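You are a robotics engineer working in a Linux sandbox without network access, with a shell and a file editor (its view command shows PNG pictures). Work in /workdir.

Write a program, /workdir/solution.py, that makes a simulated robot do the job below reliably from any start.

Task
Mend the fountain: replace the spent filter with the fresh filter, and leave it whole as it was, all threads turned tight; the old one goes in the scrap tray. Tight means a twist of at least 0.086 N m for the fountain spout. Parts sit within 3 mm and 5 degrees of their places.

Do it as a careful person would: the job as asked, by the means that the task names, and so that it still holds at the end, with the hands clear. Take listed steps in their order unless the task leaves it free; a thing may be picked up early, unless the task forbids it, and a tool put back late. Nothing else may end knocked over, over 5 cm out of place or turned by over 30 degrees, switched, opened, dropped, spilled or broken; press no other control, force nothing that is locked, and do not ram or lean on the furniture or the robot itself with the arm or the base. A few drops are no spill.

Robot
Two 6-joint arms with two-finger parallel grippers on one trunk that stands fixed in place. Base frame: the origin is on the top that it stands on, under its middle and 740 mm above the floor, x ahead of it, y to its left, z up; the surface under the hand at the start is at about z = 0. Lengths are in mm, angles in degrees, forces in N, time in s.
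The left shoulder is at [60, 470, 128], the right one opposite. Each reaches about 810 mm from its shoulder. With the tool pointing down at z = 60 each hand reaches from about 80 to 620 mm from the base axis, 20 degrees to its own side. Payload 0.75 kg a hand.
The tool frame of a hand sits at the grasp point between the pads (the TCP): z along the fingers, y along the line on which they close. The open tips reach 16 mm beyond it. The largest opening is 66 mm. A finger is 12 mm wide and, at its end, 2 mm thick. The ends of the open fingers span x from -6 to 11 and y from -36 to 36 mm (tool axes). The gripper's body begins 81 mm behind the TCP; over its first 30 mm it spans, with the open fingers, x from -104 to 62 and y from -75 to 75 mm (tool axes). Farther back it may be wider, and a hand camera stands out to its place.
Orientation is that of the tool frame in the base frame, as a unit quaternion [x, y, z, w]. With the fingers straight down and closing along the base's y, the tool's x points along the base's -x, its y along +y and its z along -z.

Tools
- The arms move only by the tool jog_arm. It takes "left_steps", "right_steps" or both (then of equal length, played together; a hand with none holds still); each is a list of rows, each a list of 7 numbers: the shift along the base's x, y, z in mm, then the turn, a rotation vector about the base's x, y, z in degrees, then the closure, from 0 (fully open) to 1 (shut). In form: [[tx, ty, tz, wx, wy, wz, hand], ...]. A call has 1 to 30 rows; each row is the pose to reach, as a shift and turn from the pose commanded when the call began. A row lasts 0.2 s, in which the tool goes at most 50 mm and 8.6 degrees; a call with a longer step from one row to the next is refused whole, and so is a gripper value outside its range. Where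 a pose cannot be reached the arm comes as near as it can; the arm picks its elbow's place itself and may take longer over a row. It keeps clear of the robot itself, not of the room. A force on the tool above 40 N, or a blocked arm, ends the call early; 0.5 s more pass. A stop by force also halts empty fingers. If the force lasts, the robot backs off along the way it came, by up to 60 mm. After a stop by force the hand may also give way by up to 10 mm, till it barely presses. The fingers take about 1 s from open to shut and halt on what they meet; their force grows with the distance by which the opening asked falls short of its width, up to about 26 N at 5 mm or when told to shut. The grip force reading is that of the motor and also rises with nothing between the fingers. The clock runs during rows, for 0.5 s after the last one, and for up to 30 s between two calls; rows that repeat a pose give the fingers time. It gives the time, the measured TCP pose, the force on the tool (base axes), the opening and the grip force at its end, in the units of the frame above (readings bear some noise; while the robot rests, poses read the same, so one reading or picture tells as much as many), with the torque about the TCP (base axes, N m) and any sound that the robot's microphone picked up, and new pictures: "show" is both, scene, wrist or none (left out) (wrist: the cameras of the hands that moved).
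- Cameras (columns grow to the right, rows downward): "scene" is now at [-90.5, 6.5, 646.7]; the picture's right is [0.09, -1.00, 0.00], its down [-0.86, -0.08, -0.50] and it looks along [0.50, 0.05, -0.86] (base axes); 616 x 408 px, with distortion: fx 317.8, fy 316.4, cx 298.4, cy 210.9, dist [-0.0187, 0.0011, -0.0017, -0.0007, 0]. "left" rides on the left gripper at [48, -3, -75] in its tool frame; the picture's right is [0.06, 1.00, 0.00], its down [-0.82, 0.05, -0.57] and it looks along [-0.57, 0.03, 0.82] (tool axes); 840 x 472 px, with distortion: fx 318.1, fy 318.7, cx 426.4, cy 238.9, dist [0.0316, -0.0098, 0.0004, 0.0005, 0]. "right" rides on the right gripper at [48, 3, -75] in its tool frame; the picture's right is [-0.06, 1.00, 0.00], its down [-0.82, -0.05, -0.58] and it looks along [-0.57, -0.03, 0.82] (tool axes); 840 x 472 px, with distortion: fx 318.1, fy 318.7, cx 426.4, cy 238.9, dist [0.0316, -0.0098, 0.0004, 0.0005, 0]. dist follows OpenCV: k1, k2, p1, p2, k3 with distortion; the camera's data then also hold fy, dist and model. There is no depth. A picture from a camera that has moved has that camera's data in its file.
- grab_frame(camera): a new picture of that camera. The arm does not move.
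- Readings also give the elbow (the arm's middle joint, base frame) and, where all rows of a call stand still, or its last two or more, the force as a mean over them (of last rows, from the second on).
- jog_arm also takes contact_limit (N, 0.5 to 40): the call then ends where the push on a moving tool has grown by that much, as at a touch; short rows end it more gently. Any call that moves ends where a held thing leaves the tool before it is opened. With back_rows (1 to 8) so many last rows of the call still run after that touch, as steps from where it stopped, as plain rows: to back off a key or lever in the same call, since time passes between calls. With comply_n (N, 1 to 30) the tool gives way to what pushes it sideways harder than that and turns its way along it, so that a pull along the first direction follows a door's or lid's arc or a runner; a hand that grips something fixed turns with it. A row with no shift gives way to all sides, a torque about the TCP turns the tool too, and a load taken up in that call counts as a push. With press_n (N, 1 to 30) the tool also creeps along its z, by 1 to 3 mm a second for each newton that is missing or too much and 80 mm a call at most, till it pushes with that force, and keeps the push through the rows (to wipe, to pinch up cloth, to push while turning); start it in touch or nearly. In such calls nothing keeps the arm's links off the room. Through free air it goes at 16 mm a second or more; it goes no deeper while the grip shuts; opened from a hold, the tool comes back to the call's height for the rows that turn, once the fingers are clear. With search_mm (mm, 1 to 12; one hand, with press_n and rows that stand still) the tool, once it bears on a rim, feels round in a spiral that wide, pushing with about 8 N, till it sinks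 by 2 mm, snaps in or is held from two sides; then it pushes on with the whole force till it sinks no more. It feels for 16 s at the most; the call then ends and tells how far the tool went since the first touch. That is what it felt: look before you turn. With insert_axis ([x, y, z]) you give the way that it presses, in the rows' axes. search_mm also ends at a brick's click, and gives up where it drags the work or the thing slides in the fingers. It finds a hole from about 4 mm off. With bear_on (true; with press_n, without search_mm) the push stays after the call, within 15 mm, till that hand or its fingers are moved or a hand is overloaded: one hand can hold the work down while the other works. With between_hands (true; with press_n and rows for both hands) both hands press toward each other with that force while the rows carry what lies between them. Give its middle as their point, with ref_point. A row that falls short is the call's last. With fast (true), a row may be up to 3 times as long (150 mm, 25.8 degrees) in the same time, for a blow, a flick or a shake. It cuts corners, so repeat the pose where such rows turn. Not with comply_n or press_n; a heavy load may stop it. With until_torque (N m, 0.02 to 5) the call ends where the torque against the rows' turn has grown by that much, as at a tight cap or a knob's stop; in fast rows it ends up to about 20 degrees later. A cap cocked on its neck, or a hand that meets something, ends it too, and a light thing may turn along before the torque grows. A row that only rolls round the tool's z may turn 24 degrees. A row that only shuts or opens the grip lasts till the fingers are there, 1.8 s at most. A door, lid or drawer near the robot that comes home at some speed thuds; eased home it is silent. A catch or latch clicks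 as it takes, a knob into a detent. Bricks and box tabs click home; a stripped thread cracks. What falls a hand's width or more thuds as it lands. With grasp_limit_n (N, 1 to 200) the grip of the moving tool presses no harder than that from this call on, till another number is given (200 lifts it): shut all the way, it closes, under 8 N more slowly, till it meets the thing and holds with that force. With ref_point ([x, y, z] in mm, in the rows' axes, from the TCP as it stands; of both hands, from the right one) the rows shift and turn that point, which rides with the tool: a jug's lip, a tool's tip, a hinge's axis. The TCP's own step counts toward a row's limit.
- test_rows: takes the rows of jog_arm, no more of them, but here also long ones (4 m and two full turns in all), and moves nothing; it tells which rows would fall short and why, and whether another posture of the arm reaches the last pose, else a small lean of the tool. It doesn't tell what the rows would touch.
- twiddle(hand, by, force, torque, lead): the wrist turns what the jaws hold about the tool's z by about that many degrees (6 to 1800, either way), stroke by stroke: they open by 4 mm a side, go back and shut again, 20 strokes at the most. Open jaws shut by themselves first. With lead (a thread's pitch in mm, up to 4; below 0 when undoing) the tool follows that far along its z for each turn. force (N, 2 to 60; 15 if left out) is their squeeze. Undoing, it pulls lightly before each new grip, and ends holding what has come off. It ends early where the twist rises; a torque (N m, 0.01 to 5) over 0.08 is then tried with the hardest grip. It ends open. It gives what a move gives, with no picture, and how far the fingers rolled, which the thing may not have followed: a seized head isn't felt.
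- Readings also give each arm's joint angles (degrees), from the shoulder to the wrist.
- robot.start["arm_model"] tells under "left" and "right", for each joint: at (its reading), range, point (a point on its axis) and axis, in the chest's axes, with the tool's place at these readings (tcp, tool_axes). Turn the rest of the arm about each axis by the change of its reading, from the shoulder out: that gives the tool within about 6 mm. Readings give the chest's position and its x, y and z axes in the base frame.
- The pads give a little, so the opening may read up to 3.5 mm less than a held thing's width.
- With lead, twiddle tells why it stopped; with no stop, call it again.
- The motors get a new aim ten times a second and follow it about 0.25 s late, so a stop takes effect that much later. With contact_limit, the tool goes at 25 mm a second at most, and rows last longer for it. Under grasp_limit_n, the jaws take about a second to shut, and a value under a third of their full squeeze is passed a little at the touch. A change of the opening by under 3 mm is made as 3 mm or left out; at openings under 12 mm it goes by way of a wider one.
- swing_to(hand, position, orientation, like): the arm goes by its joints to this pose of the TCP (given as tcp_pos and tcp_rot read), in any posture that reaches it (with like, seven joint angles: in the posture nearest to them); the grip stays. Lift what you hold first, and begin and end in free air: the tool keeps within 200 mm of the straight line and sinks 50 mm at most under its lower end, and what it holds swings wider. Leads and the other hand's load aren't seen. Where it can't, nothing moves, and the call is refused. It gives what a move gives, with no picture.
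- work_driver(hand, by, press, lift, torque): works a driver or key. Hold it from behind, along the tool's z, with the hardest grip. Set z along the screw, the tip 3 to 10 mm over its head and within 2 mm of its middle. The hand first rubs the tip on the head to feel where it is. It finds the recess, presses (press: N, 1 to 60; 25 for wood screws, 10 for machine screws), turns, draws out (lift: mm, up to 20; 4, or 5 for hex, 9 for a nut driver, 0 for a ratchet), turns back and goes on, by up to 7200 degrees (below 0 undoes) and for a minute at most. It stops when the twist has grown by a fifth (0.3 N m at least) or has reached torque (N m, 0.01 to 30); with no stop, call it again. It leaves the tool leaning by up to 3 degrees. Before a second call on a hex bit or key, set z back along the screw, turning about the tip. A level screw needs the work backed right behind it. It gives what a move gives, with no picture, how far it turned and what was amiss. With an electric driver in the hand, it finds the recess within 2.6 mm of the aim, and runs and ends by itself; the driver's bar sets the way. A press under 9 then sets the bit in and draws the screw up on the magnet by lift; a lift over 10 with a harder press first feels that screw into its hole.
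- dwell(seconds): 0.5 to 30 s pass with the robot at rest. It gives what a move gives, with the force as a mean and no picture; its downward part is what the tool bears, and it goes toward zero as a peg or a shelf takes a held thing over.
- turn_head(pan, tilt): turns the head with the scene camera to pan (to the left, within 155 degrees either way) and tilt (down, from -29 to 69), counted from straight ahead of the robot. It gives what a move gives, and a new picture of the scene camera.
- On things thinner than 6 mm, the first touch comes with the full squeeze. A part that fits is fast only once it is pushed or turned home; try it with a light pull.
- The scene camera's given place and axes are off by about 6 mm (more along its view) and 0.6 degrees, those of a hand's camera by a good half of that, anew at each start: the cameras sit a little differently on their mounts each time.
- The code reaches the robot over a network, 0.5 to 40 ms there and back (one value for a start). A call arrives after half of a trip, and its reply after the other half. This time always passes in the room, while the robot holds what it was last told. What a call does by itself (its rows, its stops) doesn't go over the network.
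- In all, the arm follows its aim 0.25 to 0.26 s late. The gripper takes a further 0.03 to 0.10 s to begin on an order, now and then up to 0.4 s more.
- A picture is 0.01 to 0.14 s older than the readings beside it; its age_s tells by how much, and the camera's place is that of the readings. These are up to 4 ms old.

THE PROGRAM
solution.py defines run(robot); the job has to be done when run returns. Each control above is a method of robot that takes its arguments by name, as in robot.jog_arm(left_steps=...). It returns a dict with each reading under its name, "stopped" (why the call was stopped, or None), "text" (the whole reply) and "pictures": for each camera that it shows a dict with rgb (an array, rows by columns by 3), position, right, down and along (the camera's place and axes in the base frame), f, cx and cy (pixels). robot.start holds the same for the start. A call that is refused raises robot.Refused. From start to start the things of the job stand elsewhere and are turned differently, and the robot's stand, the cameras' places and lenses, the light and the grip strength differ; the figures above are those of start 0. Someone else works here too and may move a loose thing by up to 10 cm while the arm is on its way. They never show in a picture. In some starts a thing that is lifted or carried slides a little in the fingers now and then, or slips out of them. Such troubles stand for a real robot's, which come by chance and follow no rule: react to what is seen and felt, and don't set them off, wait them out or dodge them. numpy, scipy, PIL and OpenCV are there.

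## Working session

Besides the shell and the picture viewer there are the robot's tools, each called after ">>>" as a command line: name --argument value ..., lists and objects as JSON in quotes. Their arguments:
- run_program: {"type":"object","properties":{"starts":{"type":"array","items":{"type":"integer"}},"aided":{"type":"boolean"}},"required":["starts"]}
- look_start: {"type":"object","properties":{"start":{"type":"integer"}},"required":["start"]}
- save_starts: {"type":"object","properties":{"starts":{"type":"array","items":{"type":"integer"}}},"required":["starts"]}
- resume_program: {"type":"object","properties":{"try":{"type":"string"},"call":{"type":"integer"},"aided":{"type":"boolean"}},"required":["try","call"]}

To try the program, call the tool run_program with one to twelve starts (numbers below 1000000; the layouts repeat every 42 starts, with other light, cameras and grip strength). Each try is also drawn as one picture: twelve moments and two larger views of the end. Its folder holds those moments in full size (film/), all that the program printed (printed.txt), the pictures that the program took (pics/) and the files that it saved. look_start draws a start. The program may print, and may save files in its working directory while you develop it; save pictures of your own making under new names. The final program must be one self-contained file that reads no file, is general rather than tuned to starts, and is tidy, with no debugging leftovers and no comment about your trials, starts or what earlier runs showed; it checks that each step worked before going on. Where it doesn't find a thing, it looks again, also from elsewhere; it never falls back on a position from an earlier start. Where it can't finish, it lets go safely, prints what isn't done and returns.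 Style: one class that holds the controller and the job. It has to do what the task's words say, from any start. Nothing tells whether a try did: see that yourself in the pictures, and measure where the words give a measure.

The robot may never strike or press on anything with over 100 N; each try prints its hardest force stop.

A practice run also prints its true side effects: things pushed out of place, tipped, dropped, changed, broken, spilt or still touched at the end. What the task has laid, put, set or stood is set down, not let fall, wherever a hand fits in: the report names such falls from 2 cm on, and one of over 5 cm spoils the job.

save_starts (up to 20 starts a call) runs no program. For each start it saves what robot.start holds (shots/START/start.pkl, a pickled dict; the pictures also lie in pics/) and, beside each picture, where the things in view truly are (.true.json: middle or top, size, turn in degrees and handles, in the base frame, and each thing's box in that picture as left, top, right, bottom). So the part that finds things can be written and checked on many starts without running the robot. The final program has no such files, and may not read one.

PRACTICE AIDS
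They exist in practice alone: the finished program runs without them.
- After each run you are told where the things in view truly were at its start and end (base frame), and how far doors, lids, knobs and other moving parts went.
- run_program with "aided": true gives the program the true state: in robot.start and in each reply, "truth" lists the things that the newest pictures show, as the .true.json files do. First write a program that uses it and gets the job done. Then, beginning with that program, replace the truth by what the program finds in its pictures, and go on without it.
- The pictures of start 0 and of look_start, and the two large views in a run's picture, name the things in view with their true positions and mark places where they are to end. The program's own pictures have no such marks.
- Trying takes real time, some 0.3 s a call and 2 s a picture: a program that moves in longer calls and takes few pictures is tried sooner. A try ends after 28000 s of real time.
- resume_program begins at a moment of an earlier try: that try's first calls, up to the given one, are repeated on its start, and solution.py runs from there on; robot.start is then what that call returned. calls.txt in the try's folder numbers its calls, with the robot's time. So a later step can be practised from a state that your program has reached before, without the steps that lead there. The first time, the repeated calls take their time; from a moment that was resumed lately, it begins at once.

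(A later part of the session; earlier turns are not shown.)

```bash
cd /workdir && sed -n 420,900p job.py
```

```text
def find_part(view, part, foot, spread, axes=np.eye(3), lean=1.0, least=0.55, among=None, attitudes=()):
    """Foot and axes of a round part within the spread (along the axes) of a guess, or None.

    With obstacles to be among, the part has to be on bare wood and clear of them.
    With attitudes, it is turned about its middle into one of these.
    """
    middle = foot + axes[:, 2] * part.height / 2
    scale = view.lens[0, 0] / np.linalg.norm(foot + axes[:, 2] * part.height - view.position)
    grain = np.clip(part.radius / 8, 1 / scale, max(2.0, 1 / scale))
    shifts = np.stack(np.meshgrid(*[np.arange(-(half // step), half // step + 1) * step for half, step in
                                    zip(spread, (grain, grain, 2 * grain))]), -1).reshape(-1, 3) @ axes.T
    leanings = attitudes or [axes @ about_y(pitch) for pitch in np.arange(-(lean // 6), lean // 6 + 1) * 6]
    best = None
    for start, leaning in rough_poses(view, part, middle + shifts, leanings, grain, among):
        base = leaning if attitudes else axes
        level = (foot if not attitudes else middle - leaning[:, 2] * part.height / 2) @ axes[:, 2]
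        points, tangents = edge_points(part, leaning.T @ (view.position - start), 1.5)

        def placed(pose):
            turned = base @ turn([pose[3], pose[4], 0])
            return pose[:3] + points @ turned.T, tangents @ turned.T

        def gaps(pose):
            return ((project(view, placed(pose)[0]) - edges) * normals).sum(1)[peak > 6]

        def misfit(pose):
            gap = gaps(pose)
            return np.r_[np.sign(gap) * softness * np.sqrt(np.log1p((gap / softness) ** 2)),
                         (pose[:3] @ axes[:, 2] - level) / spread[2], pose[3:] / lean]

        pose = np.r_[start, turn_vector(base.T @ leaning)[:2]]
        for window in (max(1.2 * grain * scale, 2), max(0.5 * grain * scale, 2), 2):
            pixels, normals = outline(view, *placed(pose))
            edges, peak = find_edges(view.rgb, pixels, normals, window)
            softness = max(window / 5, 0.5)
            pose = least_squares(misfit, pose, max_nfev=20).x
        in_view = np.isfinite(sample(view.rgb[..., 0], pixels)).sum()
        match = np.sum(abs(gaps(pose)) < 0.8) / max(in_view, len(points) / 2)
        if match >= least and np.abs(misfit(pose)[-3:]).max() < 4:
            least = match
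            best = SimpleNamespace(foot=pose[:3], axes=base @ turn([pose[3], pose[4], 0]), match=match)
    return best


def find_dish(view, foot, spread, axes=np.eye(3)):
    """Foot and axes of the dish near a guess, or None."""
    rise = HOLE_HEIGHT - DISH.seat
    ring = find_hole_ring(view, foot + axes[:, 2] * rise, spread, axes)
    return ring and SimpleNamespace(foot=ring.centre - ring.axes[:, 2] * rise, axes=ring.axes)


def find_fallen(view, shape, foot, spread, among=None):
    """The point on the ground under a fallen part near a guess, and the part's axes; or None."""
    attitudes = [about_z(yaw) @ about_y(tilt) for tilt in shape.tilts
                 for yaw in range(0, 180 if tilt == 90 else 360, {180: 360, 166: 45}.get(tilt, 15))]
    rest = shape.grip - PAD_MIDDLE[2]
    seen = find_part(view, shape, foot + UP * (rest - shape.height / 2), (spread, spread, 4), lean=6,
                     least=0.6, among=among, attitudes=attitudes)
    if seen is None:
        return None
    axes, sight = seen.axes, view.position - seen.foot
    if shape is LYING_CAGE:
        wall = circle(shape.radius, 0, 90) @ axes.T
        wall = seen.foot + wall[wall @ sight > 8 * np.linalg.norm(sight)]
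        slotted, plain = (nearest_pixels(view.rgb, project(view, wall + axes[:, 2] * h)).mean(-1) for h in (10, 26))
        if abs(np.diff(slotted)).sum() < abs(np.diff(plain)).sum():
            axes = axes @ about_y(180)
    return SimpleNamespace(foot=seen.foot + seen.axes[:, 2] * shape.height / 2 - UP * rest, axes=axes,
                           match=seen.match, shape=shape)


def table_map(view, z):
    """The picture laid on the plane at height z, over the cells of TABLE."""
    return nearest_pixels(cv2.GaussianBlur(view.rgb, (0, 0), 0.8), project(view, TABLE + UP * z))


def find_tray(view):
    """Middle of the red tray's floor and the yaw of its long side, or None."""
    cells = table_map(view, TRAY_RIM - 5)
    votes = has_colour(cells, "red").astype(np.float32) - has_colour(cells, "wood")
    offsets = np.moveaxis(np.mgrid[-25:26, -25:26] * CELL, 0, -1)
    best, least = None, 0.3
    for yaw in range(0, 180, 5):
        shape = (abs(offsets @ about_z(yaw)[:2, :2]) < np.array(TRAY_SIZE) / 2).all(-1).astype(np.float32)
        score = cv2.filter2D(votes, -1, shape / shape.sum(), borderType=cv2.BORDER_CONSTANT)
        if score.max() > least:
            least = score.max()
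            best = SimpleNamespace(foot=at_height(TABLE[score > least - 0.005].mean(0), TRAY_FLOOR), yaw=yaw)
    return best


def leaflet_obstacles(view, fountain):
    """The leaflet, which leans back from its front edge, as upright cylinders."""
    cells = table_map(view, 0)
    dish = on_plane(view, project(view, fountain + UP * HOLE_HEIGHT), 0)[0]
    paper = ~has_colour(cells, "wood") & ~has_colour(cells, "red") & (cells.mean(-1) > np.median(cells))
    paper &= (TABLE[..., 0] > fountain[0] + 60) & (np.linalg.norm(TABLE - dish, axis=-1) > 135)
    paper = cv2.morphologyEx(paper.astype(np.uint8), cv2.MORPH_CLOSE, np.ones((9, 9), np.uint8))
    paper = cv2.morphologyEx(paper, cv2.MORPH_OPEN, np.ones((17, 17), np.uint8))
    edge = [TABLE[column.argmax(), k] for k, column in enumerate(paper.T) if k % 3 == 0 and column.any()]
    return [(x + back, y, 15, LEAFLET_SLOPE * (back - 8)) for x, y, _ in edge for back in range(15, 106, 18)]


def clearance(points, obstacles):
    """How far the points stay from the upright cylinders that are tall enough to meet them."""
    obstacles = np.array(obstacles, float)
    gaps = np.linalg.norm(points[..., None, :2] - obstacles[:, :2], axis=-1) - obstacles[:, 2]
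    return np.maximum(gaps, 2 * (points[..., None, 2] - obstacles[:, 3])).min(-1)


class FountainMender:
    """The controller of both arms and the steps of the job."""

    def __init__(self, robot):
        self.robot = robot
        self.reading = robot.start
        self.arms = {hand: SimpleNamespace(
            name=hand, offsets=np.zeros(6), bias=np.zeros(6), mount_shift=np.zeros(3), mount_turn=np.eye(3),
            balance=np.ones(3, np.float32), opening=FULL_OPENING, held=None, in_step=False) for hand in SIDE}
        self.take_reading(robot.start)
        for arm in self.arms.values():
            arm.command = arm.joints + gravity_sag(arm.joints)
            camera = make_view(robot.start["pictures"][arm.name])
            arm.mount = (arm.axes.T @ (camera.position - arm.position), arm.axes.T @ camera.axes)
        self.fountain = self.tray = self.main = self.free = self.dish_yaw = None
        self.scene_shift, self.post_offset = np.zeros(3), np.zeros(3)
        self.leaflet, self.places, self.spots, self.yaws = [], {}, {}, {}
        self.stack = [SPENT, CAGE, DISH, SPOUT]

    # ------------------------------------------------------------ moving

    def take_reading(self, reply):
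        self.reading = reply
        for hand, arm in self.arms.items():
            axes = Rotation.from_quat(reply[hand + "_tcp_rot"]).as_matrix()
            arm.joints = joint_angles(hand, np.array(reply[hand + "_tcp_pos"], float), axes)
            arm.position, arm.axes = tool_pose(hand, arm.joints + arm.offsets)
            arm.width = reply[hand + "_grip_width"]
            arm.twist = np.array(reply[hand + "_ft_torque"]) @ axes[:, 2]

    def joints_for(self, arm, position, axes):
        return joint_angles(arm.name, np.asarray(position, float), axes) - arm.offsets

    def distance(self, arm, position):
        return np.linalg.norm((position - SHOULDER[arm.name])[..., :2], axis=-1)

    def reach(self, arm, height):
        """How far from its shoulder the arm can hold the tool upright at this height."""
        return np.sqrt(WRIST_REACH ** 2 - (height + HAND - SHOULDER[arm.name][2]) ** 2)

    def within_reach(self, arm, position):
        excess = max(self.distance(arm, position) - self.reach(arm, position[2]), 0)
        return position - about_z(self.outward(arm, position))[:, 0] * excess

    def outward(self, arm, position):
        """The yaw at which the wrist's roll is in the middle of its range."""
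        return bearing(position[:2] - SHOULDER[arm.name][:2])

    def play(self, arm, commands, **options):
        """Send joint commands as rows; False if the robot ended the call early."""
        path, last = [], arm.command
        for command in commands:
            (p0, a0), (p1, a1) = tool_pose(arm.name, last), tool_pose(arm.name, command)
            only_rolls = np.allclose(last[:5], command[:5])
            angle = abs(command[5] - last[5]) / 22 if only_rolls else np.linalg.norm(turn_vector(a1 @ a0.T)) / 8.2
            count = int(max(1, np.ceil(np.linalg.norm(p1 - p0) / 48), np.ceil(angle)))
            path += [last + (command - last) * (i + 1) / count for i in range(count)]
            last = command
        while path:
            count = 1
            while count < min(30, len(path)) and abs(path[count][5] - arm.command[5]) < 170:
                count += 1
            position, axes = tool_pose(arm.name, arm.command)
            poses = [tool_pose(arm.name, command) for command in path[:count]]
            rows = [np.r_[p - position, turn_vector(a @ axes.T), 1 - arm.opening / FULL_OPENING].tolist()
                    for p, a in poses]
            reply = self.robot.jog_arm(**{arm.name + "_steps": rows}, **options)
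            arm.command, path = path[count - 1], path[count:]
            self.take_reading(reply)
            if reply["stopped"] or "out of reach" in reply["text"]:
                arm.command, arm.in_step = arm.joints + gravity_sag(arm.joints) + arm.bias, False
                return False
        return True

    def move(self, arm, position, axes=None, step=25.0, learn=0.3):
        """Go straight to a pose, leading each joint by its friction and sag, then let the friction hold it."""
        axes = arm.axes if axes is None else axes
        shift = np.asarray(position, float) - arm.position
        first, last = arm.joints[5], self.joints_for(arm, position, axes)[5]
        swing = np.cross(arm.axes[:, 2], axes[:, 2])
        swing *= np.degrees(np.arctan2(np.linalg.norm(swing), arm.axes[:, 2] @ axes[:, 2])) / max(
            np.linalg.norm(swing), 1e-9)
        spin = last - first - wrapped(self.outward(arm, position) - self.outward(arm, arm.position))
        count = int(max(1, np.ceil(np.linalg.norm(shift) / step), np.ceil(np.hypot(np.linalg.norm(swing), spin) / 7.5)))
        commands, before = [], arm.joints
        for share in np.arange(1, count + 1) / count:
            joints = self.joints_for(arm, arm.position + shift * share, turn(swing * share) @ arm.axes)
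            joints[5] = first + (last - first) * share
            direction = np.clip((joints - before) * count / 0.1, -1, 1)
            commands.append(joints + gravity_sag(joints) + JOINT_FRICTION * direction + arm.bias)
            before = joints
        done = self.play(arm, commands + [commands[-1]] * 2 + [before + gravity_sag(before) + arm.bias])
        if done:
            arm.bias = np.clip(arm.bias + learn * np.clip(before - arm.joints, -0.5, 0.5), -0.9, 0.9)
        return done

    def settle(self, arm, position, axes, tolerance=0.7, tries=10):
        """Go to a pose and correct until the readings agree with it."""
        for _ in range(tries):
            if not self.move(arm, position, axes):
                return False
            miss = (arm.position - position) * [1, 1, 0.3]
            if np.linalg.norm(miss) < tolerance and np.linalg.norm(arm.axes[:, 2] - axes[:, 2]) < 0.008:
                break
        return True

    def resync(self, arm):
        """In free air, make the robot's commanded pose the one that is tracked here."""
        arm.command, arm.in_step = arm.joints + gravity_sag(arm.joints) + arm.bias, True
        position, axes = tool_pose(arm.name, arm.command)
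        self.take_reading(self.robot.swing_to(hand=arm.name, position=position.tolist(),
                                              orientation=Rotation.from_matrix(axes).as_quat().tolist()))

    def roll(self, arm, angle, speed=20.0, **options):
        """Turn the wrist's last joint alone; positive is clockwise seen from above."""
        count = int(np.ceil(abs(angle) / speed))
        self.play(arm, [arm.command + [0, 0, 0, 0, 0, angle * (i + 1) / count] for i in range(count)], **options)
        self.check_grip(arm)

    def press(self, arm, force):
        """Bear down on what the hand holds with about this force (N) beyond the joints' friction."""
        wrist = self.distance(arm, arm.position)
        levers = np.array([0, wrist, wrist - (about_y(arm.joints[1]) @ UPPER_ARM)[0], 0, 0, 0]) / 1000
        lead = (levers > 0) * JOINT_FRICTION + force * levers / JOINT_STIFFNESS
        return self.play(arm, [arm.joints + gravity_sag(arm.joints) + lead])

    def set_opening(self, arm, opening, **options):
        arm.opening = opening
        return self.play(arm, [arm.command], **options)

    def go(self, arm, position, axes=None, exactly=None, **options):
        """Move, or settle to within the given distance; a stop on the way is a trouble."""
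        axes = arm.axes if axes is None else axes
        done = self.settle(arm, position, axes, exactly) if exactly else self.move(arm, position, axes, **options)
        self.check_grip(arm)
        if not done:
            raise RuntimeError(f"the {arm.name} arm was stopped: {self.reading['stopped'] or 'out of reach'}")

    def rise(self, arm):
        """Go straight up until the hand and its load clear everything."""
        for _ in range(3):
            if arm.position[2] < TRAVEL_HEIGHT - 4:
                if arm.position[2] < 70:
                    self.go(arm, self.within_reach(arm, at_height(arm.position, 90)), step=12, learn=0)
                self.go(arm, self.within_reach(arm, at_height(arm.position, TRAVEL_HEIGHT + 2)), step=12)
        if not arm.in_step:
            self.resync(arm)

    def cross(self, arm, goal, yaw, step=25.0):
        """Rise and go to a goal; where the straight way passes the robot's body, go round with the arm drawn in."""
        self.rise(arm)
        if clearance(np.linspace(arm.position, goal, 20), ROBOT_BODY).min() < HAND_RADIUS:
            for end, axes in ((arm.position, arm.axes), (goal, pointing_down(yaw))):
                ahead = about_z(self.outward(arm, end))[:, 0]
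                self.go(arm, at_height(SHOULDER[arm.name] + ahead * DRAWN_IN, end[2]), axes, step=step)
        self.go(arm, goal, pointing_down(yaw), step=step)

    def travel(self, arm, place, yaw, height=TRAVEL_HEIGHT):
        for other in self.arms.values():
            if other is not arm:
                self.rest(other)
        self.cross(arm, self.within_reach(arm, at_height(place, height)), yaw)

    def rest(self, arm):
        """Wait out of the way of the other arm and of the scene camera."""
        position = at_height(SHOULDER[arm.name], 260) + [260, 0, 0]
        if np.linalg.norm(arm.position - position) > 40:
            self.cross(arm, position, 0, step=40)

    # ------------------------------------------------------------ room

    def obstacles(self, ignored=None):
        x, y = self.fountain[:2]
        cylinders = ROBOT_BODY + self.leaflet + [(x, y, DISH.radius, 93 if DISH in self.stack else BASIN.height),
                                                 (x, y, 21, (WHOLE if SPOUT in self.stack else POST).height)]
        for end in (-20, 20):
            cylinders.append((*(self.tray.foot + about_z(self.tray.yaw)[:, 0] * end)[:2], 75, TRAY_RIM))
        for part in PARTS:
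            if part is not ignored and part.name in self.places:
                cylinders.append((*self.places[part.name][:2], part.radius, part.height))
        return cylinders

    def hand_room(self, part, position, axes):
        """How far the hand, with each of these axes, stays from everything but the part."""
        corners = HAND_CORNERS @ np.swapaxes(np.array(axes) @ UPRIGHT, -1, -2)
        return clearance(position + corners, self.obstacles(part)).min(-1)

    def can_pose(self, arm, position, axes):
        """Whether the joints keep clear of their limits from this pose up."""
        heights = (position[2], TRAVEL_HEIGHT if axes[2, 2] > -0.99 else position[2] + 30)
        joints = np.array([joint_angles(arm.name, at_height(position, z), axes) for z in heights])
        return bool(np.all((joints[:, 2] > 25) & (abs(joints[:, 4] - 70) < 50) & (abs(joints[:, 5]) < 163)))

    def roomy_yaw(self, arm, part, foot):
        """The yaw that leaves the hand most room round a part on the table, and that room."""
        outward = self.outward(arm, foot)
        yaws = outward + np.arange(-150, 151, 15)
        room = self.hand_room(part, foot + UP * part.grip, [pointing_down(yaw) for yaw in yaws])
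        best = np.argmax(np.minimum(room, 20) - abs(yaws - self.yaws.get(part.name, outward)) / 20)
        return yaws[best], room[best]

    def free_spot(self, part, arms, key=None):
        """A place on bare wood within reach of these arms, kept for this part from now on."""
        key = key or part.name
        taken = self.obstacles(part) + [(*spot[:2], radius, 36) for name, (spot, radius) in self.spots.items()
                                        if name != key]
        cells, free = TABLE[::2, ::2].reshape(-1, 3), self.free[::2, ::2].ravel()
        good = np.ones(len(cells), bool) if len(arms) > 1 else free > 0.6 * part.radius + 20
        for arm in arms:
            good &= (self.distance(arm, cells) > 210) & (self.distance(arm, cells) < (565 if len(arms) > 1 else 520))
        cells, free = cells[good], free[good]
        room = clearance(cells, taken) - part.radius
        if len(arms) == 1:
            room = np.minimum(room, free - part.radius + 28)
        awkward = np.maximum(240 - np.linalg.norm(cells, axis=1), self.distance(arms[0], cells) - 470).clip(0)
        score = np.minimum(room, 30 if part is DISH else 60) - 0.05 * np.linalg.norm(cells - self.fountain, axis=1)
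        score -= 0.3 * awkward * (len(arms) == 1)
        for k in np.argsort(-score)[:400]:
            way = self.fountain + np.linspace(0.2, 1, 9)[:, None] * (cells[k] - self.fountain) + UP * 130
            if (room[k] > 8 and clearance(way, ROBOT_BODY + self.leaflet).min() > part.radius + 10
                    and all(self.roomy_yaw(arm, part, cells[k])[1] > 15 for arm in arms)):
                self.spots[key] = (cells[k], part.radius)
                return cells[k]
        raise RuntimeError(f"there is no room for the {part.name}")

    # ------------------------------------------------------------ seeing

    def mount_of(self, arm):
        return arm.mount[0] + arm.mount_shift, arm.mount_turn @ arm.mount[1]

    def look(self, arm):
        """A picture of the hand's camera with the camera's true pose."""
        view = make_view(self.robot.grab_frame(camera=arm.name)["pictures"][arm.name])
        view.rgb *= arm.balance
        place, axes = self.mount_of(arm)
        return moved_view(view, arm.position + arm.axes @ place, arm.axes @ axes)

    def look_from_head(self, pan=0, tilt=58):
        for arm in self.arms.values():
            self.rest(arm)
        view = make_view(self.robot.turn_head(pan=pan, tilt=tilt)["pictures"]["scene"])
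        view.rgb *= white_balance(view, TABLE[30:110:2, 70:270:2], "wood")
        return moved_view(view, view.position + self.scene_shift, view.axes)

    def see(self, view, part, foot, spread, **options):
        """A part that stands upright near this foot, or the shape of a fallen one that lies there; else None."""
        if part is DISH:
            return find_dish(view, foot, spread)
        if part not in PARTS:
            return find_fallen(view, part, foot, spread)
        return find_part(view, part, foot, (spread, spread, 2), **options)

    def survey(self):
        for pan, tilt in HEAD_VIEWS:
            view = self.look_from_head(pan, tilt)
            fountain = find_part(view, WHOLE, TABLE_MIDDLE, (230, 350, 2), least=0.5)
            self.tray = find_tray(view)
            if fountain and self.tray:
                break
        else:
            raise RuntimeError("the fountain and the tray are not both in sight")
        self.fountain = at_height(fountain.foot, 0)
        self.main = min(self.arms.values(), key=lambda arm: self.distance(arm, self.fountain))
        self.leaflet = leaflet_obstacles(view, self.fountain)
        wood = cv2.medianBlur(has_colour(table_map(view, 0), "wood").astype(np.uint8), 5)
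        self.free = cv2.distanceTransform(np.pad(wood, 1), cv2.DIST_L2, 5)[1:-1, 1:-1] * CELL
        for pan, tilt in HEAD_VIEWS:
            fresh = find_part(self.look_from_head(pan, tilt), FRESH, TABLE_MIDDLE, (300, 520, 1), among=self.obstacles())
            if fresh:
                self.places[FRESH.name] = at_height(fresh.foot, 0)
                return
        raise RuntimeError("the fresh filter is not in sight")

    def fit_calibration(self, arm, sightings, fingertips):
        """Joint offsets and camera mount that put the dish level and in one place in all sightings."""
        def misfit(x):
            rows = [x[:6] / [0.9, 0.6, 0.6, 3, 3, 3], x[6:9] / 5, x[9:12] / 0.3, (x[12:14] - self.fountain[:2]) / 10]
            if fingertips is not None:
                rows.append((arm.mount[0] + x[6:9] - fingertips) / 0.3)
            phases = []
            for joints, centre, axes in sightings:
                position, tool = tool_pose(arm.name, joints + x[:6])
                camera = tool @ turn(x[9:12]) @ arm.mount[1]
                dish = camera @ axes
                eye_level = position + tool @ (arm.mount[0] + x[6:9]) + camera @ centre + 45 * (dish[:, 2] - UP)
                rows += [(eye_level - [x[12], x[13], HOLE_HEIGHT]) / 0.3, np.degrees(dish[:2, 2]) / 0.15]
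                phases.append(bearing(dish[:, 0]))
            phases = wrapped(np.array(phases) - phases[0], 360 / HOLE_COUNT)
            return np.concatenate(rows + [(phases - phases.mean()) / 0.15])

        start = np.r_[arm.offsets, arm.mount_shift, turn_vector(arm.mount_turn), self.fountain[:2]]
        fit = least_squares(misfit, least_squares(misfit, start).x, loss="soft_l1")
        arm.offsets, arm.mount_shift, arm.mount_turn = fit.x[:6], fit.x[6:9], turn(fit.x[9:12])
        self.take_reading(self.reading)
        return at_height(fit.x[12:14], 0), np.sqrt(np.mean(fit.fun ** 2))

    def calibrate(self, arm):
        """Look at the dish from several poses; gives the fountain's place."""
        yaw = self.outward(arm, self.fountain)
        sightings, fingertips, centre = [], None, self.fountain
        self.set_opening(arm, 46.0)
        for back, height, roll in CALIBRATION_VIEWS:
            position = self.within_reach(arm, at_height(centre, height) - about_z(yaw)[:, 0] * back)
            roll = np.clip(roll, *np.array([-1, 1]) * max(100 - 0.6 * np.linalg.norm((position - centre)[:2]), 30))
            self.travel(arm, position, yaw - roll, height)
            view = self.look(arm)
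            ring = find_hole_ring(view, at_height(centre, HOLE_HEIGHT), 60)
            if ring is None or ring.count < 8:
                continue
            if not sightings:
                arm.balance = white_balance(view, ring.centre + circle(70, 0, 90), "grey")
            sightings.append((arm.joints, view.axes.T @ (ring.centre - view.position), view.axes.T @ ring.axes))
            if back == 0 and fingertips is None:
                fingertips = camera_by_fingertips(moved_view(view, *self.mount_of(arm)), arm.width)
            centre, error = self.fit_calibration(arm, sightings, fingertips)
        self.set_opening(arm, FULL_OPENING)
        DEBUG(arm.name, len(sightings), centre, error, arm.offsets, arm.mount_shift, fingertips)
        if len(sightings) < 4:
            raise RuntimeError(f"the {arm.name} hand's camera does not see the dish")
        return centre

    def calibrate_arms(self):
        centre = self.calibrate(self.main)
        self.scene_shift, self.fountain = centre - self.fountain, centre
        self.places[FRESH.name] = self.places[FRESH.name] + self.scene_shift
        self.tray.foot = self.tray.foot + self.scene_shift
        for arm in self.arms.values():
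            if arm is not self.main:
                waist_error = self.outward(arm, centre) - self.outward(arm, self.calibrate(arm))
                arm.offsets[0] += waist_error
                self.take_reading(self.reading)

    def look_round(self, arm, place, yaw, height=TRAVEL_HEIGHT):
        """Pictures from above a place, then from all round it."""
        for aside in SEARCH_ROUND:
            position = self.within_reach(arm, at_height(place + about_z(yaw) @ aside, height))
            if clearance(position + HAND_CORNERS @ about_z(yaw).T, ROBOT_BODY + self.leaflet).min() > -5:
                self.travel(arm, position, yaw, height)
                yield self.look(arm)

    def sight_fountain(self, view, spread=20):
        """Renew the place of the post from the dish while that is on, else from the basin's rim."""
        if DISH in self.stack:
            dish = find_dish(view, self.fountain + UP * DISH.seat, spread)
            foot = dish and dish.foot + self.post_offset
            if dish and SPENT in self.stack:
                self.dish_yaw = bearing(dish.axes[:, 0])
        else:
            basin = find_part(view, BASIN, self.fountain, (spread, spread, 1.5), least=0.45)
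            foot = basin and basin.foot
        if foot is not None:
            self.fountain = at_height(foot, 0)
        return foot is not None

    def visit_fountain(self, arm):
        """Come above the post and make sure where it is."""
        for view in self.look_round(arm, self.fountain, self.outward(arm, self.fountain)):
            if self.sight_fountain(view) or self.sight_fountain(view, 110):
                return view
        raise RuntimeError("the fountain is not in sight")

    def see_fallen(self, view, part, place, spread):
        """A part that has fallen over, on the table near a place or in the dish on the fountain; else None."""
        grounds = [(at_height(place, 0), spread, self.obstacles(part))]
        if DISH in self.stack:
            grounds.append((self.fountain + UP * DISH_FLOOR, 85))
        found = [find_fallen(view, shape, *ground) for shape in FALLEN[part.name] for ground in grounds]
        return max(filter(None, found), key=lambda seen: seen.match, default=None)
```

```bash
cd /workdir && sed -n 900,1343p job.py
```

```text
    def find_loose(self, arm, part):
        """Foot and axes of a loose part; if the hand's camera does not find it, the head looks for it too."""
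        for head_view in HEAD_VIEWS[:3]:
            place = self.places[part.name]
            for view in self.look_round(arm, place, self.roomy_yaw(arm, part, place)[0]):
                seen = (self.see(view, part, place, 35) or self.see_fallen(view, part, place, 130)
                        or self.see(view, part, place, 130))
                if seen:
                    self.places[part.name] = at_height(seen.foot, 0)
                    return seen
            if part is not DISH:
                view = self.look_from_head(*head_view)
                seen = (self.see(view, part, place, 300, among=self.obstacles(part))
                        or self.see_fallen(view, part, place, 450))
                self.places[part.name] = at_height(seen.foot, 0) if seen else place
        raise RuntimeError(f"the {part.name} is not in sight")

    def see_on_post(self, arm, part):
        """Foot and axes of the part if it is on the post, else None."""
        for k, view in zip(range(3), self.look_round(arm, self.fountain, self.outward(arm, self.fountain))):
            seen = self.see(view, part, self.fountain + UP * part.seat, 16)
            if seen:
                if part is DISH:
                    post = find_part(view, POST, at_height(seen.foot, 0), (4, 4, 0.3), lean=0.3)
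                    self.post_offset = at_height(post.foot - seen.foot, 0) if post else np.zeros(3)
                return seen
        return None

    def see_held(self, arm, view):
        """Renew how the held part sits in the fingers; gives its foot and axes, or None."""
        part = arm.held.part
        foot, axes = self.held_foot(arm), arm.axes @ arm.held.axes
        if arm.held.fallen:
            return None
        if part is DISH:
            seen = find_dish(view, foot, 10, axes)
        else:
            seen = (find_part(view, part, foot, (4, 2, 4), axes, lean=6)
                    or find_part(view, part, foot, (12, 4, 12), axes, lean=24))
        if seen:
            up = arm.axes.T @ seen.axes[:, 2]
            arm.held.foot = arm.axes.T @ (seen.foot - arm.position)
            arm.held.axes = turn(np.degrees(np.cross(-UP, up))) @ UPRIGHT
        return seen

    # ------------------------------------------------------------ handling

    def grip(self, arm, part, fallen=None, width=None):
        self.set_opening(arm, 0, grasp_limit_n=GRIP_FORCE)
        arm.held = SimpleNamespace(part=part, fallen=fallen, width=width or part.width, axes=UPRIGHT,
                                   foot=at_height(PAD_MIDDLE, (fallen or part).grip))
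        self.places.pop(part.name, None)
        self.check_grip(arm)

    def check_grip(self, arm):
        if arm.held and (abs(arm.width - arm.held.width) > 6 or "left the tool" in str(self.reading["stopped"])):
            part, arm.held = arm.held.part, None
            DEBUG("LOST", part.name, arm.position, arm.width)
            self.places[part.name] = at_height(arm.position, 0)
            raise RuntimeError(f"the {part.name} is not in the fingers")

    def release(self, arm, opening=FULL_OPENING):
        """Stop pressing, then open."""
        arm.held = None
        self.play(arm, [arm.joints + gravity_sag(arm.joints)])
        self.set_opening(arm, opening)

    def pose_for(self, arm, foot, yaw):
        """The pose of the tool that stands the held part upright on this foot."""
        axes = about_z(yaw) @ arm.held.axes.T
        return foot - axes @ arm.held.foot, axes

    def held_foot(self, arm):
        return arm.position + arm.axes @ arm.held.foot

    def close_in(self, arm, part, foot, axes):
        """Bring the open fingers down round a part, correcting by sight."""
        offset = UP * (part.grip - PAD_MIDDLE[2]) - axes @ PAD_MIDDLE
        for above, tolerance, spread, enough in ((28, 1.5, 20, 4.5), (0, 1.0, 8, 1.5)):
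            for _ in range(4):
                target = foot + offset + UP * above
                if arm.position[2] > target[2] + 40:
                    self.go(arm, self.within_reach(arm, target + UP * 35), axes)
                self.go(arm, target, axes, exactly=tolerance)
                seen = self.see(self.look(arm), part, foot, spread)
                if seen is None:
                    raise RuntimeError("it is no longer where it was")
                miss, foot = np.linalg.norm((seen.foot - foot)[:2]), seen.foot
                if miss < enough:
                    break

    def lower(self, arm, foot, yaw, slack=4.0):
        """Let the held part down until it stands; gives the height of its foot then."""
        self.go(arm, *self.pose_for(arm, foot + UP * (slack + 3), yaw), step=8, learn=0)
        for depth in np.arange(2, 4 * slack, 2.5):
            self.go(arm, *self.pose_for(arm, foot - UP * depth, yaw), step=4, learn=0)
            if self.held_foot(arm)[2] > foot[2] - depth + 2.5:
                break
        return self.held_foot(arm)[2]

    def pick(self, arm, part, foot, yaw, room, fallen=None, lean=0.0, width=None):
        DEBUG("take", part.name, foot, yaw, room, fallen and fallen.tilts, lean, width)
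        if room < -3 or not self.can_work(arm, foot):
            raise RuntimeError(f"the {arm.name} hand cannot get at the {part.name}")
        self.travel(arm, foot, yaw)
        self.close_in(arm, fallen or part, foot, pointing_down(yaw, lean))
        self.grip(arm, part, fallen, width)
        self.rise(arm)

    def best_pose(self, arm, part, position, poses, bonus=0.0):
        """Which of these yaws and leans suits the arm best at this position, and the hand's room there."""
        axes = [pointing_down(*pose) for pose in poses]
        room = np.where([self.can_pose(arm, position, one) for one in axes], self.hand_room(part, position, axes), -99)
        best = np.argmax(np.minimum(room, 10) + 0.05 * np.minimum(room, 40) + bonus)
        return best, room[best]

    def stand_up(self, arm, part, seen):
        """Take a fallen part, lean the hand forward and let the part tip onto its foot, or from its head on its side.

        One that cannot be taken the right way for that is only laid down where it can.
        """
        shape = seen.shape
        poses = [(bearing(seen.axes[:, 2]) + hold[0], hold[1]) for hold in shape.holds]
        best, room = self.best_pose(arm, part, seen.foot + UP * shape.grip, poses, 6 * np.array(shape.holds)[:, 3])
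        _, lean, width, rights = shape.holds[best]
        self.pick(arm, part, seen.foot, poses[best][0], room, shape, lean, width)
        if rights:
            arm.held.axes = about_y(TIPPING_LEAN) @ UPRIGHT
            arm.held.foot = PAD_MIDDLE - arm.held.axes[:, 2] * shape.tipped
        foot = self.free_spot(part, [arm])
        poses = [(self.outward(arm, foot) + yaw, TIPPING_LEAN * rights) for yaw in (90, -90, 70, -70, 50, -50)]
        best, room = self.best_pose(arm, part, foot + UP * shape.grip, poses)
        DEBUG("stand", foot, poses[best], room)
        self.set_down(arm, foot, poses[best][0])

    def take_from_table(self, arm, part):
        for _ in range(5):
            seen = self.find_loose(arm, part)
            if seen.axes[2, 2] > 0.8:
                foot = self.places[part.name]
                return self.pick(arm, part, foot, *self.roomy_yaw(arm, part, foot))
            self.stand_up(arm, part, seen)
        raise RuntimeError(f"the {part.name} does not stand up")

    def take_from_post(self, arm, part):
        self.visit_fountain(arm)
        if part is SPOUT:
            self.unscrew(arm)
        else:
            self.close_in(arm, part, self.fountain + UP * part.seat, pointing_down(self.outward(arm, self.fountain)))
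            self.grip(arm, part)
            self.see_held(arm, self.look(arm))
        self.stack.remove(part)
        yaw = bearing(-arm.axes[:, 0])
        for height in (self.held_foot(arm)[2] + 12, POST.height + 12):
            self.go(arm, *self.pose_for(arm, at_height(self.fountain, height), yaw), step=8, learn=0)
        self.rise(arm)

    def set_down(self, arm, foot, yaw, opening=FULL_OPENING):
        """Stand the held part on this foot and see that it stays there."""
        part = arm.held.part
        self.travel(arm, foot, yaw)
        self.see_held(arm, self.look(arm))
        position, axes = self.pose_for(arm, foot + UP * 45, yaw)
        self.go(arm, self.within_reach(arm, position), axes)
        self.go(arm, *self.pose_for(arm, foot + UP * 15, yaw), exactly=2.0)
        height = self.lower(arm, foot, yaw)
        DEBUG("set down", part.name, height)
        if height > foot[2] + 14:
            raise RuntimeError(f"something is under the {part.name}")
        self.places[part.name], self.yaws[part.name] = at_height(self.held_foot(arm), 0), yaw
        self.release(arm, opening)
        self.rise(arm)
        self.set_opening(arm, FULL_OPENING)
        if not self.see(self.look(arm), part, at_height(self.places[part.name], height), 15):
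            self.find_loose(arm, part)

    def park(self, arm, arms, key=None):
        foot = self.free_spot(arm.held.part, arms, key)
        self.set_down(arm, foot, self.roomy_yaw(arm, arm.held.part, foot)[0])

    def visit_tray(self, arm):
        """Come above the tray and make sure where it is."""
        for view in self.look_round(arm, self.tray.foot, self.outward(arm, self.tray.foot), 210):
            tray = find_tray(view)
            if tray:
                miss, self.tray = np.linalg.norm(tray.foot - self.tray.foot), tray
                DEBUG("tray", tray.foot, tray.yaw, miss)
                if miss < 20:
                    return view
        raise RuntimeError("the tray is not in sight")

    def see_in_tray(self, arm, part):
        view = self.visit_tray(arm)
        seen = self.see(view, part, self.tray.foot, 70) or self.see(view, LYING_SPENT, self.tray.foot, 70)
        return seen and np.all(abs((seen.foot - self.tray.foot) @ about_z(self.tray.yaw))[:2] < np.array(TRAY_SIZE) / 2)

    def put_in_tray(self, arm):
        part = arm.held.part
        self.visit_tray(arm)
        outward = self.outward(arm, self.tray.foot)
        self.set_down(arm, self.tray.foot, outward + wrapped(self.tray.yaw + 90 - outward, 180), 58.0)
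        if not self.see_in_tray(arm, part):
            raise RuntimeError(f"the {part.name} is not in the tray")

    def line_up(self, arm, height, yaw):
        """Hold the part upright over the post, correcting by sight; the dish hides the basin."""
        part = arm.held.part
        for _ in range(5):
            self.go(arm, *self.pose_for(arm, at_height(self.fountain, height), yaw), exactly=0.5)
            view = self.look(arm)
            if not self.see_held(arm, view):
                raise RuntimeError(f"the {part.name} does not sit well in the fingers")
            if part is not DISH and not self.sight_fountain(view, 6):
                self.sight_fountain(view, 110)
            miss = self.held_foot(arm) - self.fountain
            DEBUG("over post", part.name, miss, arm.held.foot, arm.held.axes[:2, 2] * 57.3)
            if np.linalg.norm(miss[:2]) < 0.7:
                return
        if np.linalg.norm(miss[:2]) > 1.5:
            raise RuntimeError(f"the {part.name} does not line up with the post")

    def put_on_post(self, arm):
        part = arm.held.part
        yaw = self.outward(arm, self.fountain)
        if part is DISH:
            self.travel(arm, self.fountain, yaw)
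            seen = self.see_held(arm, self.look(arm))
            yaw += wrapped(self.dish_yaw - bearing(seen.axes[:, 0]), 360 / HOLE_COUNT) if seen else 0
            DEBUG("dish yaw", self.dish_yaw, seen and bearing(seen.axes[:, 0]), yaw - self.outward(arm, self.fountain))
        else:
            self.see_held(arm, self.visit_fountain(arm))
            yaw = self.outward(arm, self.fountain) + (STROKE / 2 if part is SPOUT else 0)
        entry = POST.height - part.bore
        self.line_up(arm, entry + 5, yaw)
        if part is not SPOUT:
            self.go(arm, *self.pose_for(arm, at_height(self.fountain, entry - 10), yaw), step=4, learn=0)
            self.see_held(arm, self.look(arm))
            DEBUG("entered", self.held_foot(arm) - self.fountain)
            if self.held_foot(arm)[2] > entry - 4:
                raise RuntimeError(f"the {part.name} does not go over the post")
        seat = THREAD_START if part is SPOUT else part.seat
        height = self.bed_dish(arm, yaw) if part is DISH else self.lower(arm, at_height(self.fountain, seat), yaw, 2.5)
        DEBUG("seated", part.name, height)
        if height > seat + (3 if part is SPOUT else 8):
            raise RuntimeError(f"the {part.name} sticks on the post")
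        self.stack.append(part)
        if part is SPOUT:
            self.screw_on(arm)
        self.release(arm)
        self.check_seat(arm, part)

    def bed_dish(self, arm, yaw):
        """Let the dish's faceted skirt into the basin; where it rides on the rim, try downhill or turned a little."""
        centre = self.fountain
        for hop, shift in ((0, 1), (0, 0), (5, 1), (5, 0), (-5, 1), (-5, 0)):
            self.line_up(arm, DISH.seat + 11, yaw + hop)
            self.lower(arm, self.fountain + UP * DISH.seat, yaw + hop, 2.5)
            self.see_held(arm, self.look(arm))
            height, lean = self.held_foot(arm)[2], at_height((arm.axes @ arm.held.axes)[:, 2], 0)
            DEBUG("bed", self.held_foot(arm) - self.fountain, lean * 57.3)
            if height < DISH.seat + 1.2:
                break
            self.fountain = centre + shift * lean / max(np.linalg.norm(lean), 0.01)
        return height

    def check_seat(self, arm, part):
        seen = self.see_on_post(arm, part)
        DEBUG("seat", part.name, seen and (seen.foot - self.fountain, turn_vector(seen.axes)))
        gap, tilt = (1.2, 0.8) if part is DISH else (2.5, 3.0)
        if seen is None or abs(seen.foot[2] - part.seat) > gap or seen.axes[2, 2] < np.cos(np.radians(tilt)):
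            raise RuntimeError(f"the {part.name} does not sit on its seat")

    # ------------------------------------------------------------ the thread

    def grip_spout(self, arm, height, yaw):
        """Take the spout with the wrist's roll axis on the post; gives the height of its foot."""
        for _ in range(4):
            aim = at_height(self.fountain, height)
            self.go(arm, aim + UP * SPOUT.grip, pointing_down(yaw), exactly=0.7)
            view = self.look(arm)
            seen = self.see(view, SPOUT, aim, 10)
            if seen is None or not self.sight_fountain(view, 10):
                raise RuntimeError("the spout is no longer where it was")
            height = seen.foot[2]
            if np.linalg.norm((self.fountain - aim)[:2]) < 1.0 and abs(height - aim[2]) < 2.5:
                break
        self.grip(arm, SPOUT)
        arm.held.foot = arm.axes.T @ (seen.foot - arm.position)
        return height

    def unscrew(self, arm):
        yaw = self.outward(arm, self.fountain) - STROKE / 2
        height = SPOUT.seat
        self.travel(arm, self.fountain, yaw)
        self.sight_fountain(self.look(arm))
        for stroke in range(1, 10):
            height = self.grip_spout(arm, height, yaw) + STROKE / 360 * PITCH
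            DEBUG("stroke", stroke, height, arm.width)
            self.roll(arm, -12, 4)
            self.roll(arm, 12 - STROKE, 15)
            if (stroke * STROKE > THREAD_TURN or height > THREAD_START + 0.9) and self.lifts_off(arm):
                return
            self.release(arm, 60.0)
            self.roll(arm, STROKE)
        raise RuntimeError("the spout does not come off")

    def lifts_off(self, arm):
        """Lift the spout a little, and let it down again if the dish comes along."""
        position, axes = arm.position, arm.axes
        before = find_dish(self.look(arm), self.fountain + UP * DISH.seat, 15)
        self.go(arm, position + UP * 7, axes, step=3, learn=0)
        after = find_dish(self.look(arm), self.fountain + UP * DISH.seat, 15)
        lift = arm.position[2] - position[2]
        DEBUG("lift test", before and before.foot, after and after.foot, lift)
        if before and after and lift > 2.5 and after.foot[2] - before.foot[2] < 0.25 * lift:
            return True
        self.go(arm, position - UP, axes, step=3, learn=0)
        return False

    def turn_in(self, arm, turned):
        """One stroke, in small steps where the thread's end is near; True once the spout is tight."""
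        self.press(arm, THREAD_PRESS)
        end, coarse = arm.joints[5] + STROKE - 2, np.clip(THREAD_TURN - 40 - turned, 0, STROKE)
        if coarse:
            self.roll(arm, coarse, 15, until_torque=TIGHT_TWIST)
        twists = []
        for _ in np.arange(arm.joints[5], end, 1.5):
            self.roll(arm, 1.5)
            twists.append(-arm.twist)
            net = np.array(twists[-2:]) - (np.median(twists[:-2]) if len(twists) > 6 else FREE_TWIST)
            if len(net) == 2 and net.min() > TIGHT_TWIST / 2 and net.mean() > TIGHT_TWIST:
                DEBUG("twists", np.round(twists[-8:], 2), "after", turned + coarse + 1.5 * len(twists))
                return True
        return False

    def screw_on(self, arm):
        yaw, height = bearing(-arm.axes[:, 0]), THREAD_START
        for stroke in range(8):
            if self.turn_in(arm, stroke * STROKE):
                return
            self.release(arm, 60.0)
            self.roll(arm, -STROKE)
            height = self.grip_spout(arm, height - STROKE / 360 * PITCH, yaw)
            DEBUG("stroke", stroke, height, arm.width)
        raise RuntimeError("the spout does not get tight")

    # ------------------------------------------------------------ the job

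    def can_work(self, arm, place, on_post=False):
        return self.distance(arm, place) < self.reach(arm, 168 if on_post else place[2] + 72)

    def plan(self, part, goal):
        """The arm that moves the part next, and whether it gets it to its goal or only to the other arm."""
        source = self.fountain if part in self.stack else self.places[part.name]
        target = self.tray.foot if goal == "tray" else self.fountain
        arms = sorted(self.arms.values(), key=lambda arm: arm is not self.main)
        able = [arm for arm in arms if self.can_work(arm, source, part in self.stack)]
        for arm in able:
            if goal == "table" or self.can_work(arm, target, goal == "post"):
                return arm, True
        return min(arms, key=lambda arm: self.distance(arm, source)), False

    def reserve_room(self):
        """Choose all places on the table beforehand, so that none blocks another."""
        if not (self.plan(SPENT, "tray")[1] and self.plan(FRESH, "post")[1]):
            self.free_spot(FRESH, list(self.arms.values()), "handover")
        for part in (DISH, CAGE, SPOUT):
            self.free_spot(part, [self.main])

    def get_clear(self, arm):
        """Come up from where the arm is, without a part that is on the post, and put down any other."""
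        if not arm.held or arm.held.part in self.stack:
            self.release(arm)
        self.rise(arm)
        if arm.held:
            self.park(arm, [arm])

    def recover(self, arm, part):
        """After a trouble: see whether the part is on the post or has to be looked for on the table."""
        self.get_clear(arm)
        if part in self.stack:
            self.stack.remove(part)
        place = self.places.setdefault(part.name, self.fountain)
        self.visit_fountain(self.main)
        if np.linalg.norm(place - self.fountain) < BASIN.radius and self.see_on_post(self.main, part):
            del self.places[part.name]
            self.stack.append(part)

    def bring(self, part, goal):
        """Move a part to the "table", the "tray" or the "post", starting again after any trouble."""
        arm, troubled = self.main, False
        for _ in range(8):
            try:
                if troubled:
                    self.recover(arm, part)
                    troubled = False
                    if goal == "tray" and self.can_work(arm, self.tray.foot) and self.see_in_tray(arm, part):
                        return
                arm, direct = self.plan(part, goal)
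                (self.take_from_post if part in self.stack else self.take_from_table)(arm, part)
                if not direct:
                    self.park(arm, list(self.arms.values()), "handover")
                    continue
                if goal == "table":
                    self.park(arm, [arm])
                else:
                    (self.put_in_tray if goal == "tray" else self.put_on_post)(arm)
                return
            except (RuntimeError, self.robot.Refused) as trouble:
                print(f"Starting again with the {part.name}: {trouble}.")
                DEBUG(self.trouble(arm, part))
                troubled = True
        raise RuntimeError(f"the {part.name} does not get to the {goal}")

    def let_go(self):
        """Put down whatever is held and take both hands away."""
        for arm in sorted(self.arms.values(), key=lambda arm: not arm.held):
            try:
                if arm.held or arm.opening < FULL_OPENING:
                    self.get_clear(arm)
                self.rest(arm)
            except (RuntimeError, self.robot.Refused) as trouble:
                print(f"The {arm.name} hand is not clear: {trouble}.")

    def run(self):
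        steps = list(STEPS)
        try:
            self.survey()
            self.calibrate_arms()
            self.reserve_room()
            while steps:
                self.bring(*steps[0])
                steps.pop(0)
            print("The fountain is whole again with the fresh filter; the spent one is in the tray.")
        except (RuntimeError, self.robot.Refused) as trouble:
            print(f"Stopped: {trouble}. Not done:", ", ".join(f"{part.name} to the {goal}" for part, goal in steps))
        finally:
            self.let_go()


def run(robot):
    FountainMender(robot).run()
```

```bash
cd /workdir && cat dev_full.py dev_drop.py harness.py make_final.py pv.py; ls; df -h . | tail -1
```

```text
import sys; sys.path.insert(0,'/workdir')
from job import *
import job, harness, traceback
def instrument(j,p):
    log=open('debug.txt','w')
    job.DEBUG=lambda *a: print(p.n,*a,file=log,flush=True)
    def trouble(arm,part):
        print('   at call',p.n,[f.name for f in traceback.extract_tb(sys.exc_info()[2])][1:],arm.position); j.look(arm); p.mark('trouble',log); p.T(part.name)
    j.trouble=trouble
    bring=j.bring
    def marked(part,goal):
        p.mark('before '+part.name+' '+goal,log); bring(part,goal); p.T(part.name,'basin',file=log)
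    j.bring=marked
def run(robot):
    j,p=harness.fresh(FountainMender,robot)
    instrument(j,p)
    try: j.run()
    except Exception as e:
        open('tb.txt','w').write(traceback.format_exc()); print('FAILED at',p.n,repr(e)[:200],[f.name for f in traceback.extract_tb(e.__traceback__)][1:])
    finally: p.save()
import sys; sys.path.insert(0,'/workdir')
from job import *
import job, harness, traceback, dev_full
RUN,N='028_start42',203
def run(robot):
    j,p=harness.restore(FountainMender,robot,RUN,N); dev_full.instrument(j,p)
    def T(part):
        t=[t for n,t in p.truth.items() if part.name in n and 'centre' in t][0]; return t['centre'],t['yaw'],t['tilt']
    sd=j.set_down
    def set_down(arm,*a,**k):
        part=arm.held.part; sd(arm,*a,**k); print('   set',p.n,T(part))
    j.set_down=set_down
    try:
        part=SPOUT; arm=j.main
        for h in (40,80,110,140,60,125,95,50,135,70):
            j.take_from_table(arm,part)
            pos=arm.position.copy()
            j.go(arm,at_height(pos,h+part.grip-15)); 
            j.go(arm,at_height(pos,h+part.grip))
            arm.held=None; j.places[part.name]=at_height(pos,0)
            j.set_opening(arm,part.width+6); j.set_opening(arm,66); j.rise(arm); j.look(arm)
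            print(p.n,part.name,h,pos[:2],T(part)); p.mark('dropped',open('ck.txt','a'))
    except Exception as e: print(p.n,traceback.format_exc()[-600:]); p.mark('end')
    finally: p.save()
"""dev only: logging robot proxy + checkpoints"""
import pickle, os, sys, numpy as np, copy
np.set_printoptions(suppress=True,linewidth=220,precision=2)
class Proxy:
    def __init__(s,robot,n0=0):
        s._r=robot; s.start=robot.start; s.Refused=robot.Refused; s.n=n0; s.log=[]; s.truth={}; s.job=None; s.verbose=0
        s._t(robot.start)
    def _t(s,rep):
        for t in rep.get('truth',[]) or []: s.truth[t['name']]=t
    def __getattr__(s,name):
        f=getattr(s._r,name)
        def call(**k):
            rep=f(**k); s.n+=1; s._t(rep)
            st=None
            if s.job is not None and rep.get('pictures'):
                st={h:copy.deepcopy(a) for h,a in s.job.arms.items()}
            s.log.append((s.n,name,k,rep,st))
            ex=[l for l in rep['text'].split('\n') if not l.startswith(('clock','left','right','chest','head','taken','stops so far'))]
            if ex: print('   !!',s.n,name,ex)
            return rep
        return call
    def T(s,*names,file=None):
        for n,t in s.truth.items():
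            if any(x in n for x in names) and 'centre' in t: print('     T',n,t['centre'],'yaw',t['yaw'],'tilt',t['tilt'],t['foot_top_z'],file=file)
    def mark(s,tag,file=None):
        st={k:v for k,v in vars(s.job).items() if k!='robot' and not callable(v)}
        st['reading']={k:v for k,v in st['reading'].items() if k!='pictures'}
        pickle.dump(st,open(f'ck_{s.n}.pkl','wb')); print('== checkpoint',s.n,tag,file=file)
    def save(s): pickle.dump(s.log,open('log.pkl','wb'))
def restore(cls,robot,run,n):
    p=Proxy(robot,n); j=cls.__new__(cls); vars(j).update(pickle.load(open(f'/workdir/runs/{run}/ck_{n}.pkl','rb'))); j.robot=p; p.job=j
    import job
    by={q.name:q for q in job.PARTS}
    if hasattr(j,'stack'): j.stack=[by[q.name] for q in j.stack]
    for a in j.arms.values():
        a.in_step=getattr(a,'in_step',True)
        if a.held:
            a.held.part=by[a.held.part.name]; a.held.fallen=getattr(a.held,'fallen',None); a.held.width=getattr(a.held,'width',a.held.part.width)
    return j,p
def fresh(cls,robot):
    p=Proxy(robot); j=cls(p); p.job=j
    return j,p
def view_of(entry,hand=None):
    import job
    n,name,k,rep,st=entry; cam=hand or list(rep['pictures'])[0]; v=job.make_view(rep['pictures'][cam])
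    if cam=='scene': return v
    a=st[cam]; v=job.moved_view(v,a.position+a.axes@(a.mount[0]+a.mount_shift),a.axes@a.mount_turn@a.mount[1]); v.arm=a
    return v
def pics(run):
    return {e[0]:e for e in pickle.load(open(f'/workdir/runs/{run}/log.pkl','rb')) if e[3].get('pictures')}
import re,sys
s=open('/workdir/job.py').read()
s=''.join(l for l in s.splitlines(True) if not l.strip().startswith('DEBUG'))
assert 'DEBUG' not in s
open('/workdir/solution.py','w').write(s); compile(s,'solution.py','exec'); print(len(s.splitlines()),'lines')
# usage: pv.py run cols scale n1 n2 ...  -> tmp/m.png with pictures of those calls (nearest earlier picture)
import sys,harness,numpy as np
from PIL import Image,ImageDraw
P=harness.pics(sys.argv[1]); cols,sc=int(sys.argv[2]),float(sys.argv[3]); ims=[]
for n in map(int,sys.argv[4:]):
    k=max(i for i in P if i<=n); p=list(P[k][3]['pictures'].values())[0]
    im=Image.fromarray(p['rgb']); im=im.resize((int(im.width*sc),int(im.height*sc)),Image.LANCZOS); ImageDraw.Draw(im).text((3,3),str(k),fill=(255,255,0)); ims.append(im)
w=max(i.width for i in ims);h=max(i.height for i in ims)
G=Image.new('RGB',(w*cols,h*((len(ims)+cols-1)//cols)))
for k,i in enumerate(ims): G.paste(i,(k%cols*w,k//cols*h))
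G.save('/workdir/tmp/m.png')
__pycache__
ba1.py
cal1.py
cal2.py
creep.py
ctl.py
dev.py
dev_drop.py
dev_full.py
fing.py
fk.py
geo.py
harness.py
id1.py
job.py
kin.py
lay.py
make_final.py
mont.py
pics
pv.py
rect.py
runs
shots
solution.py
start0
t_fall.py
t_part.py
t_scene.py
t_spots.py
tmp
tq.py
vis.py
/dev/vda        252G  7.5G   74G  10% /
```

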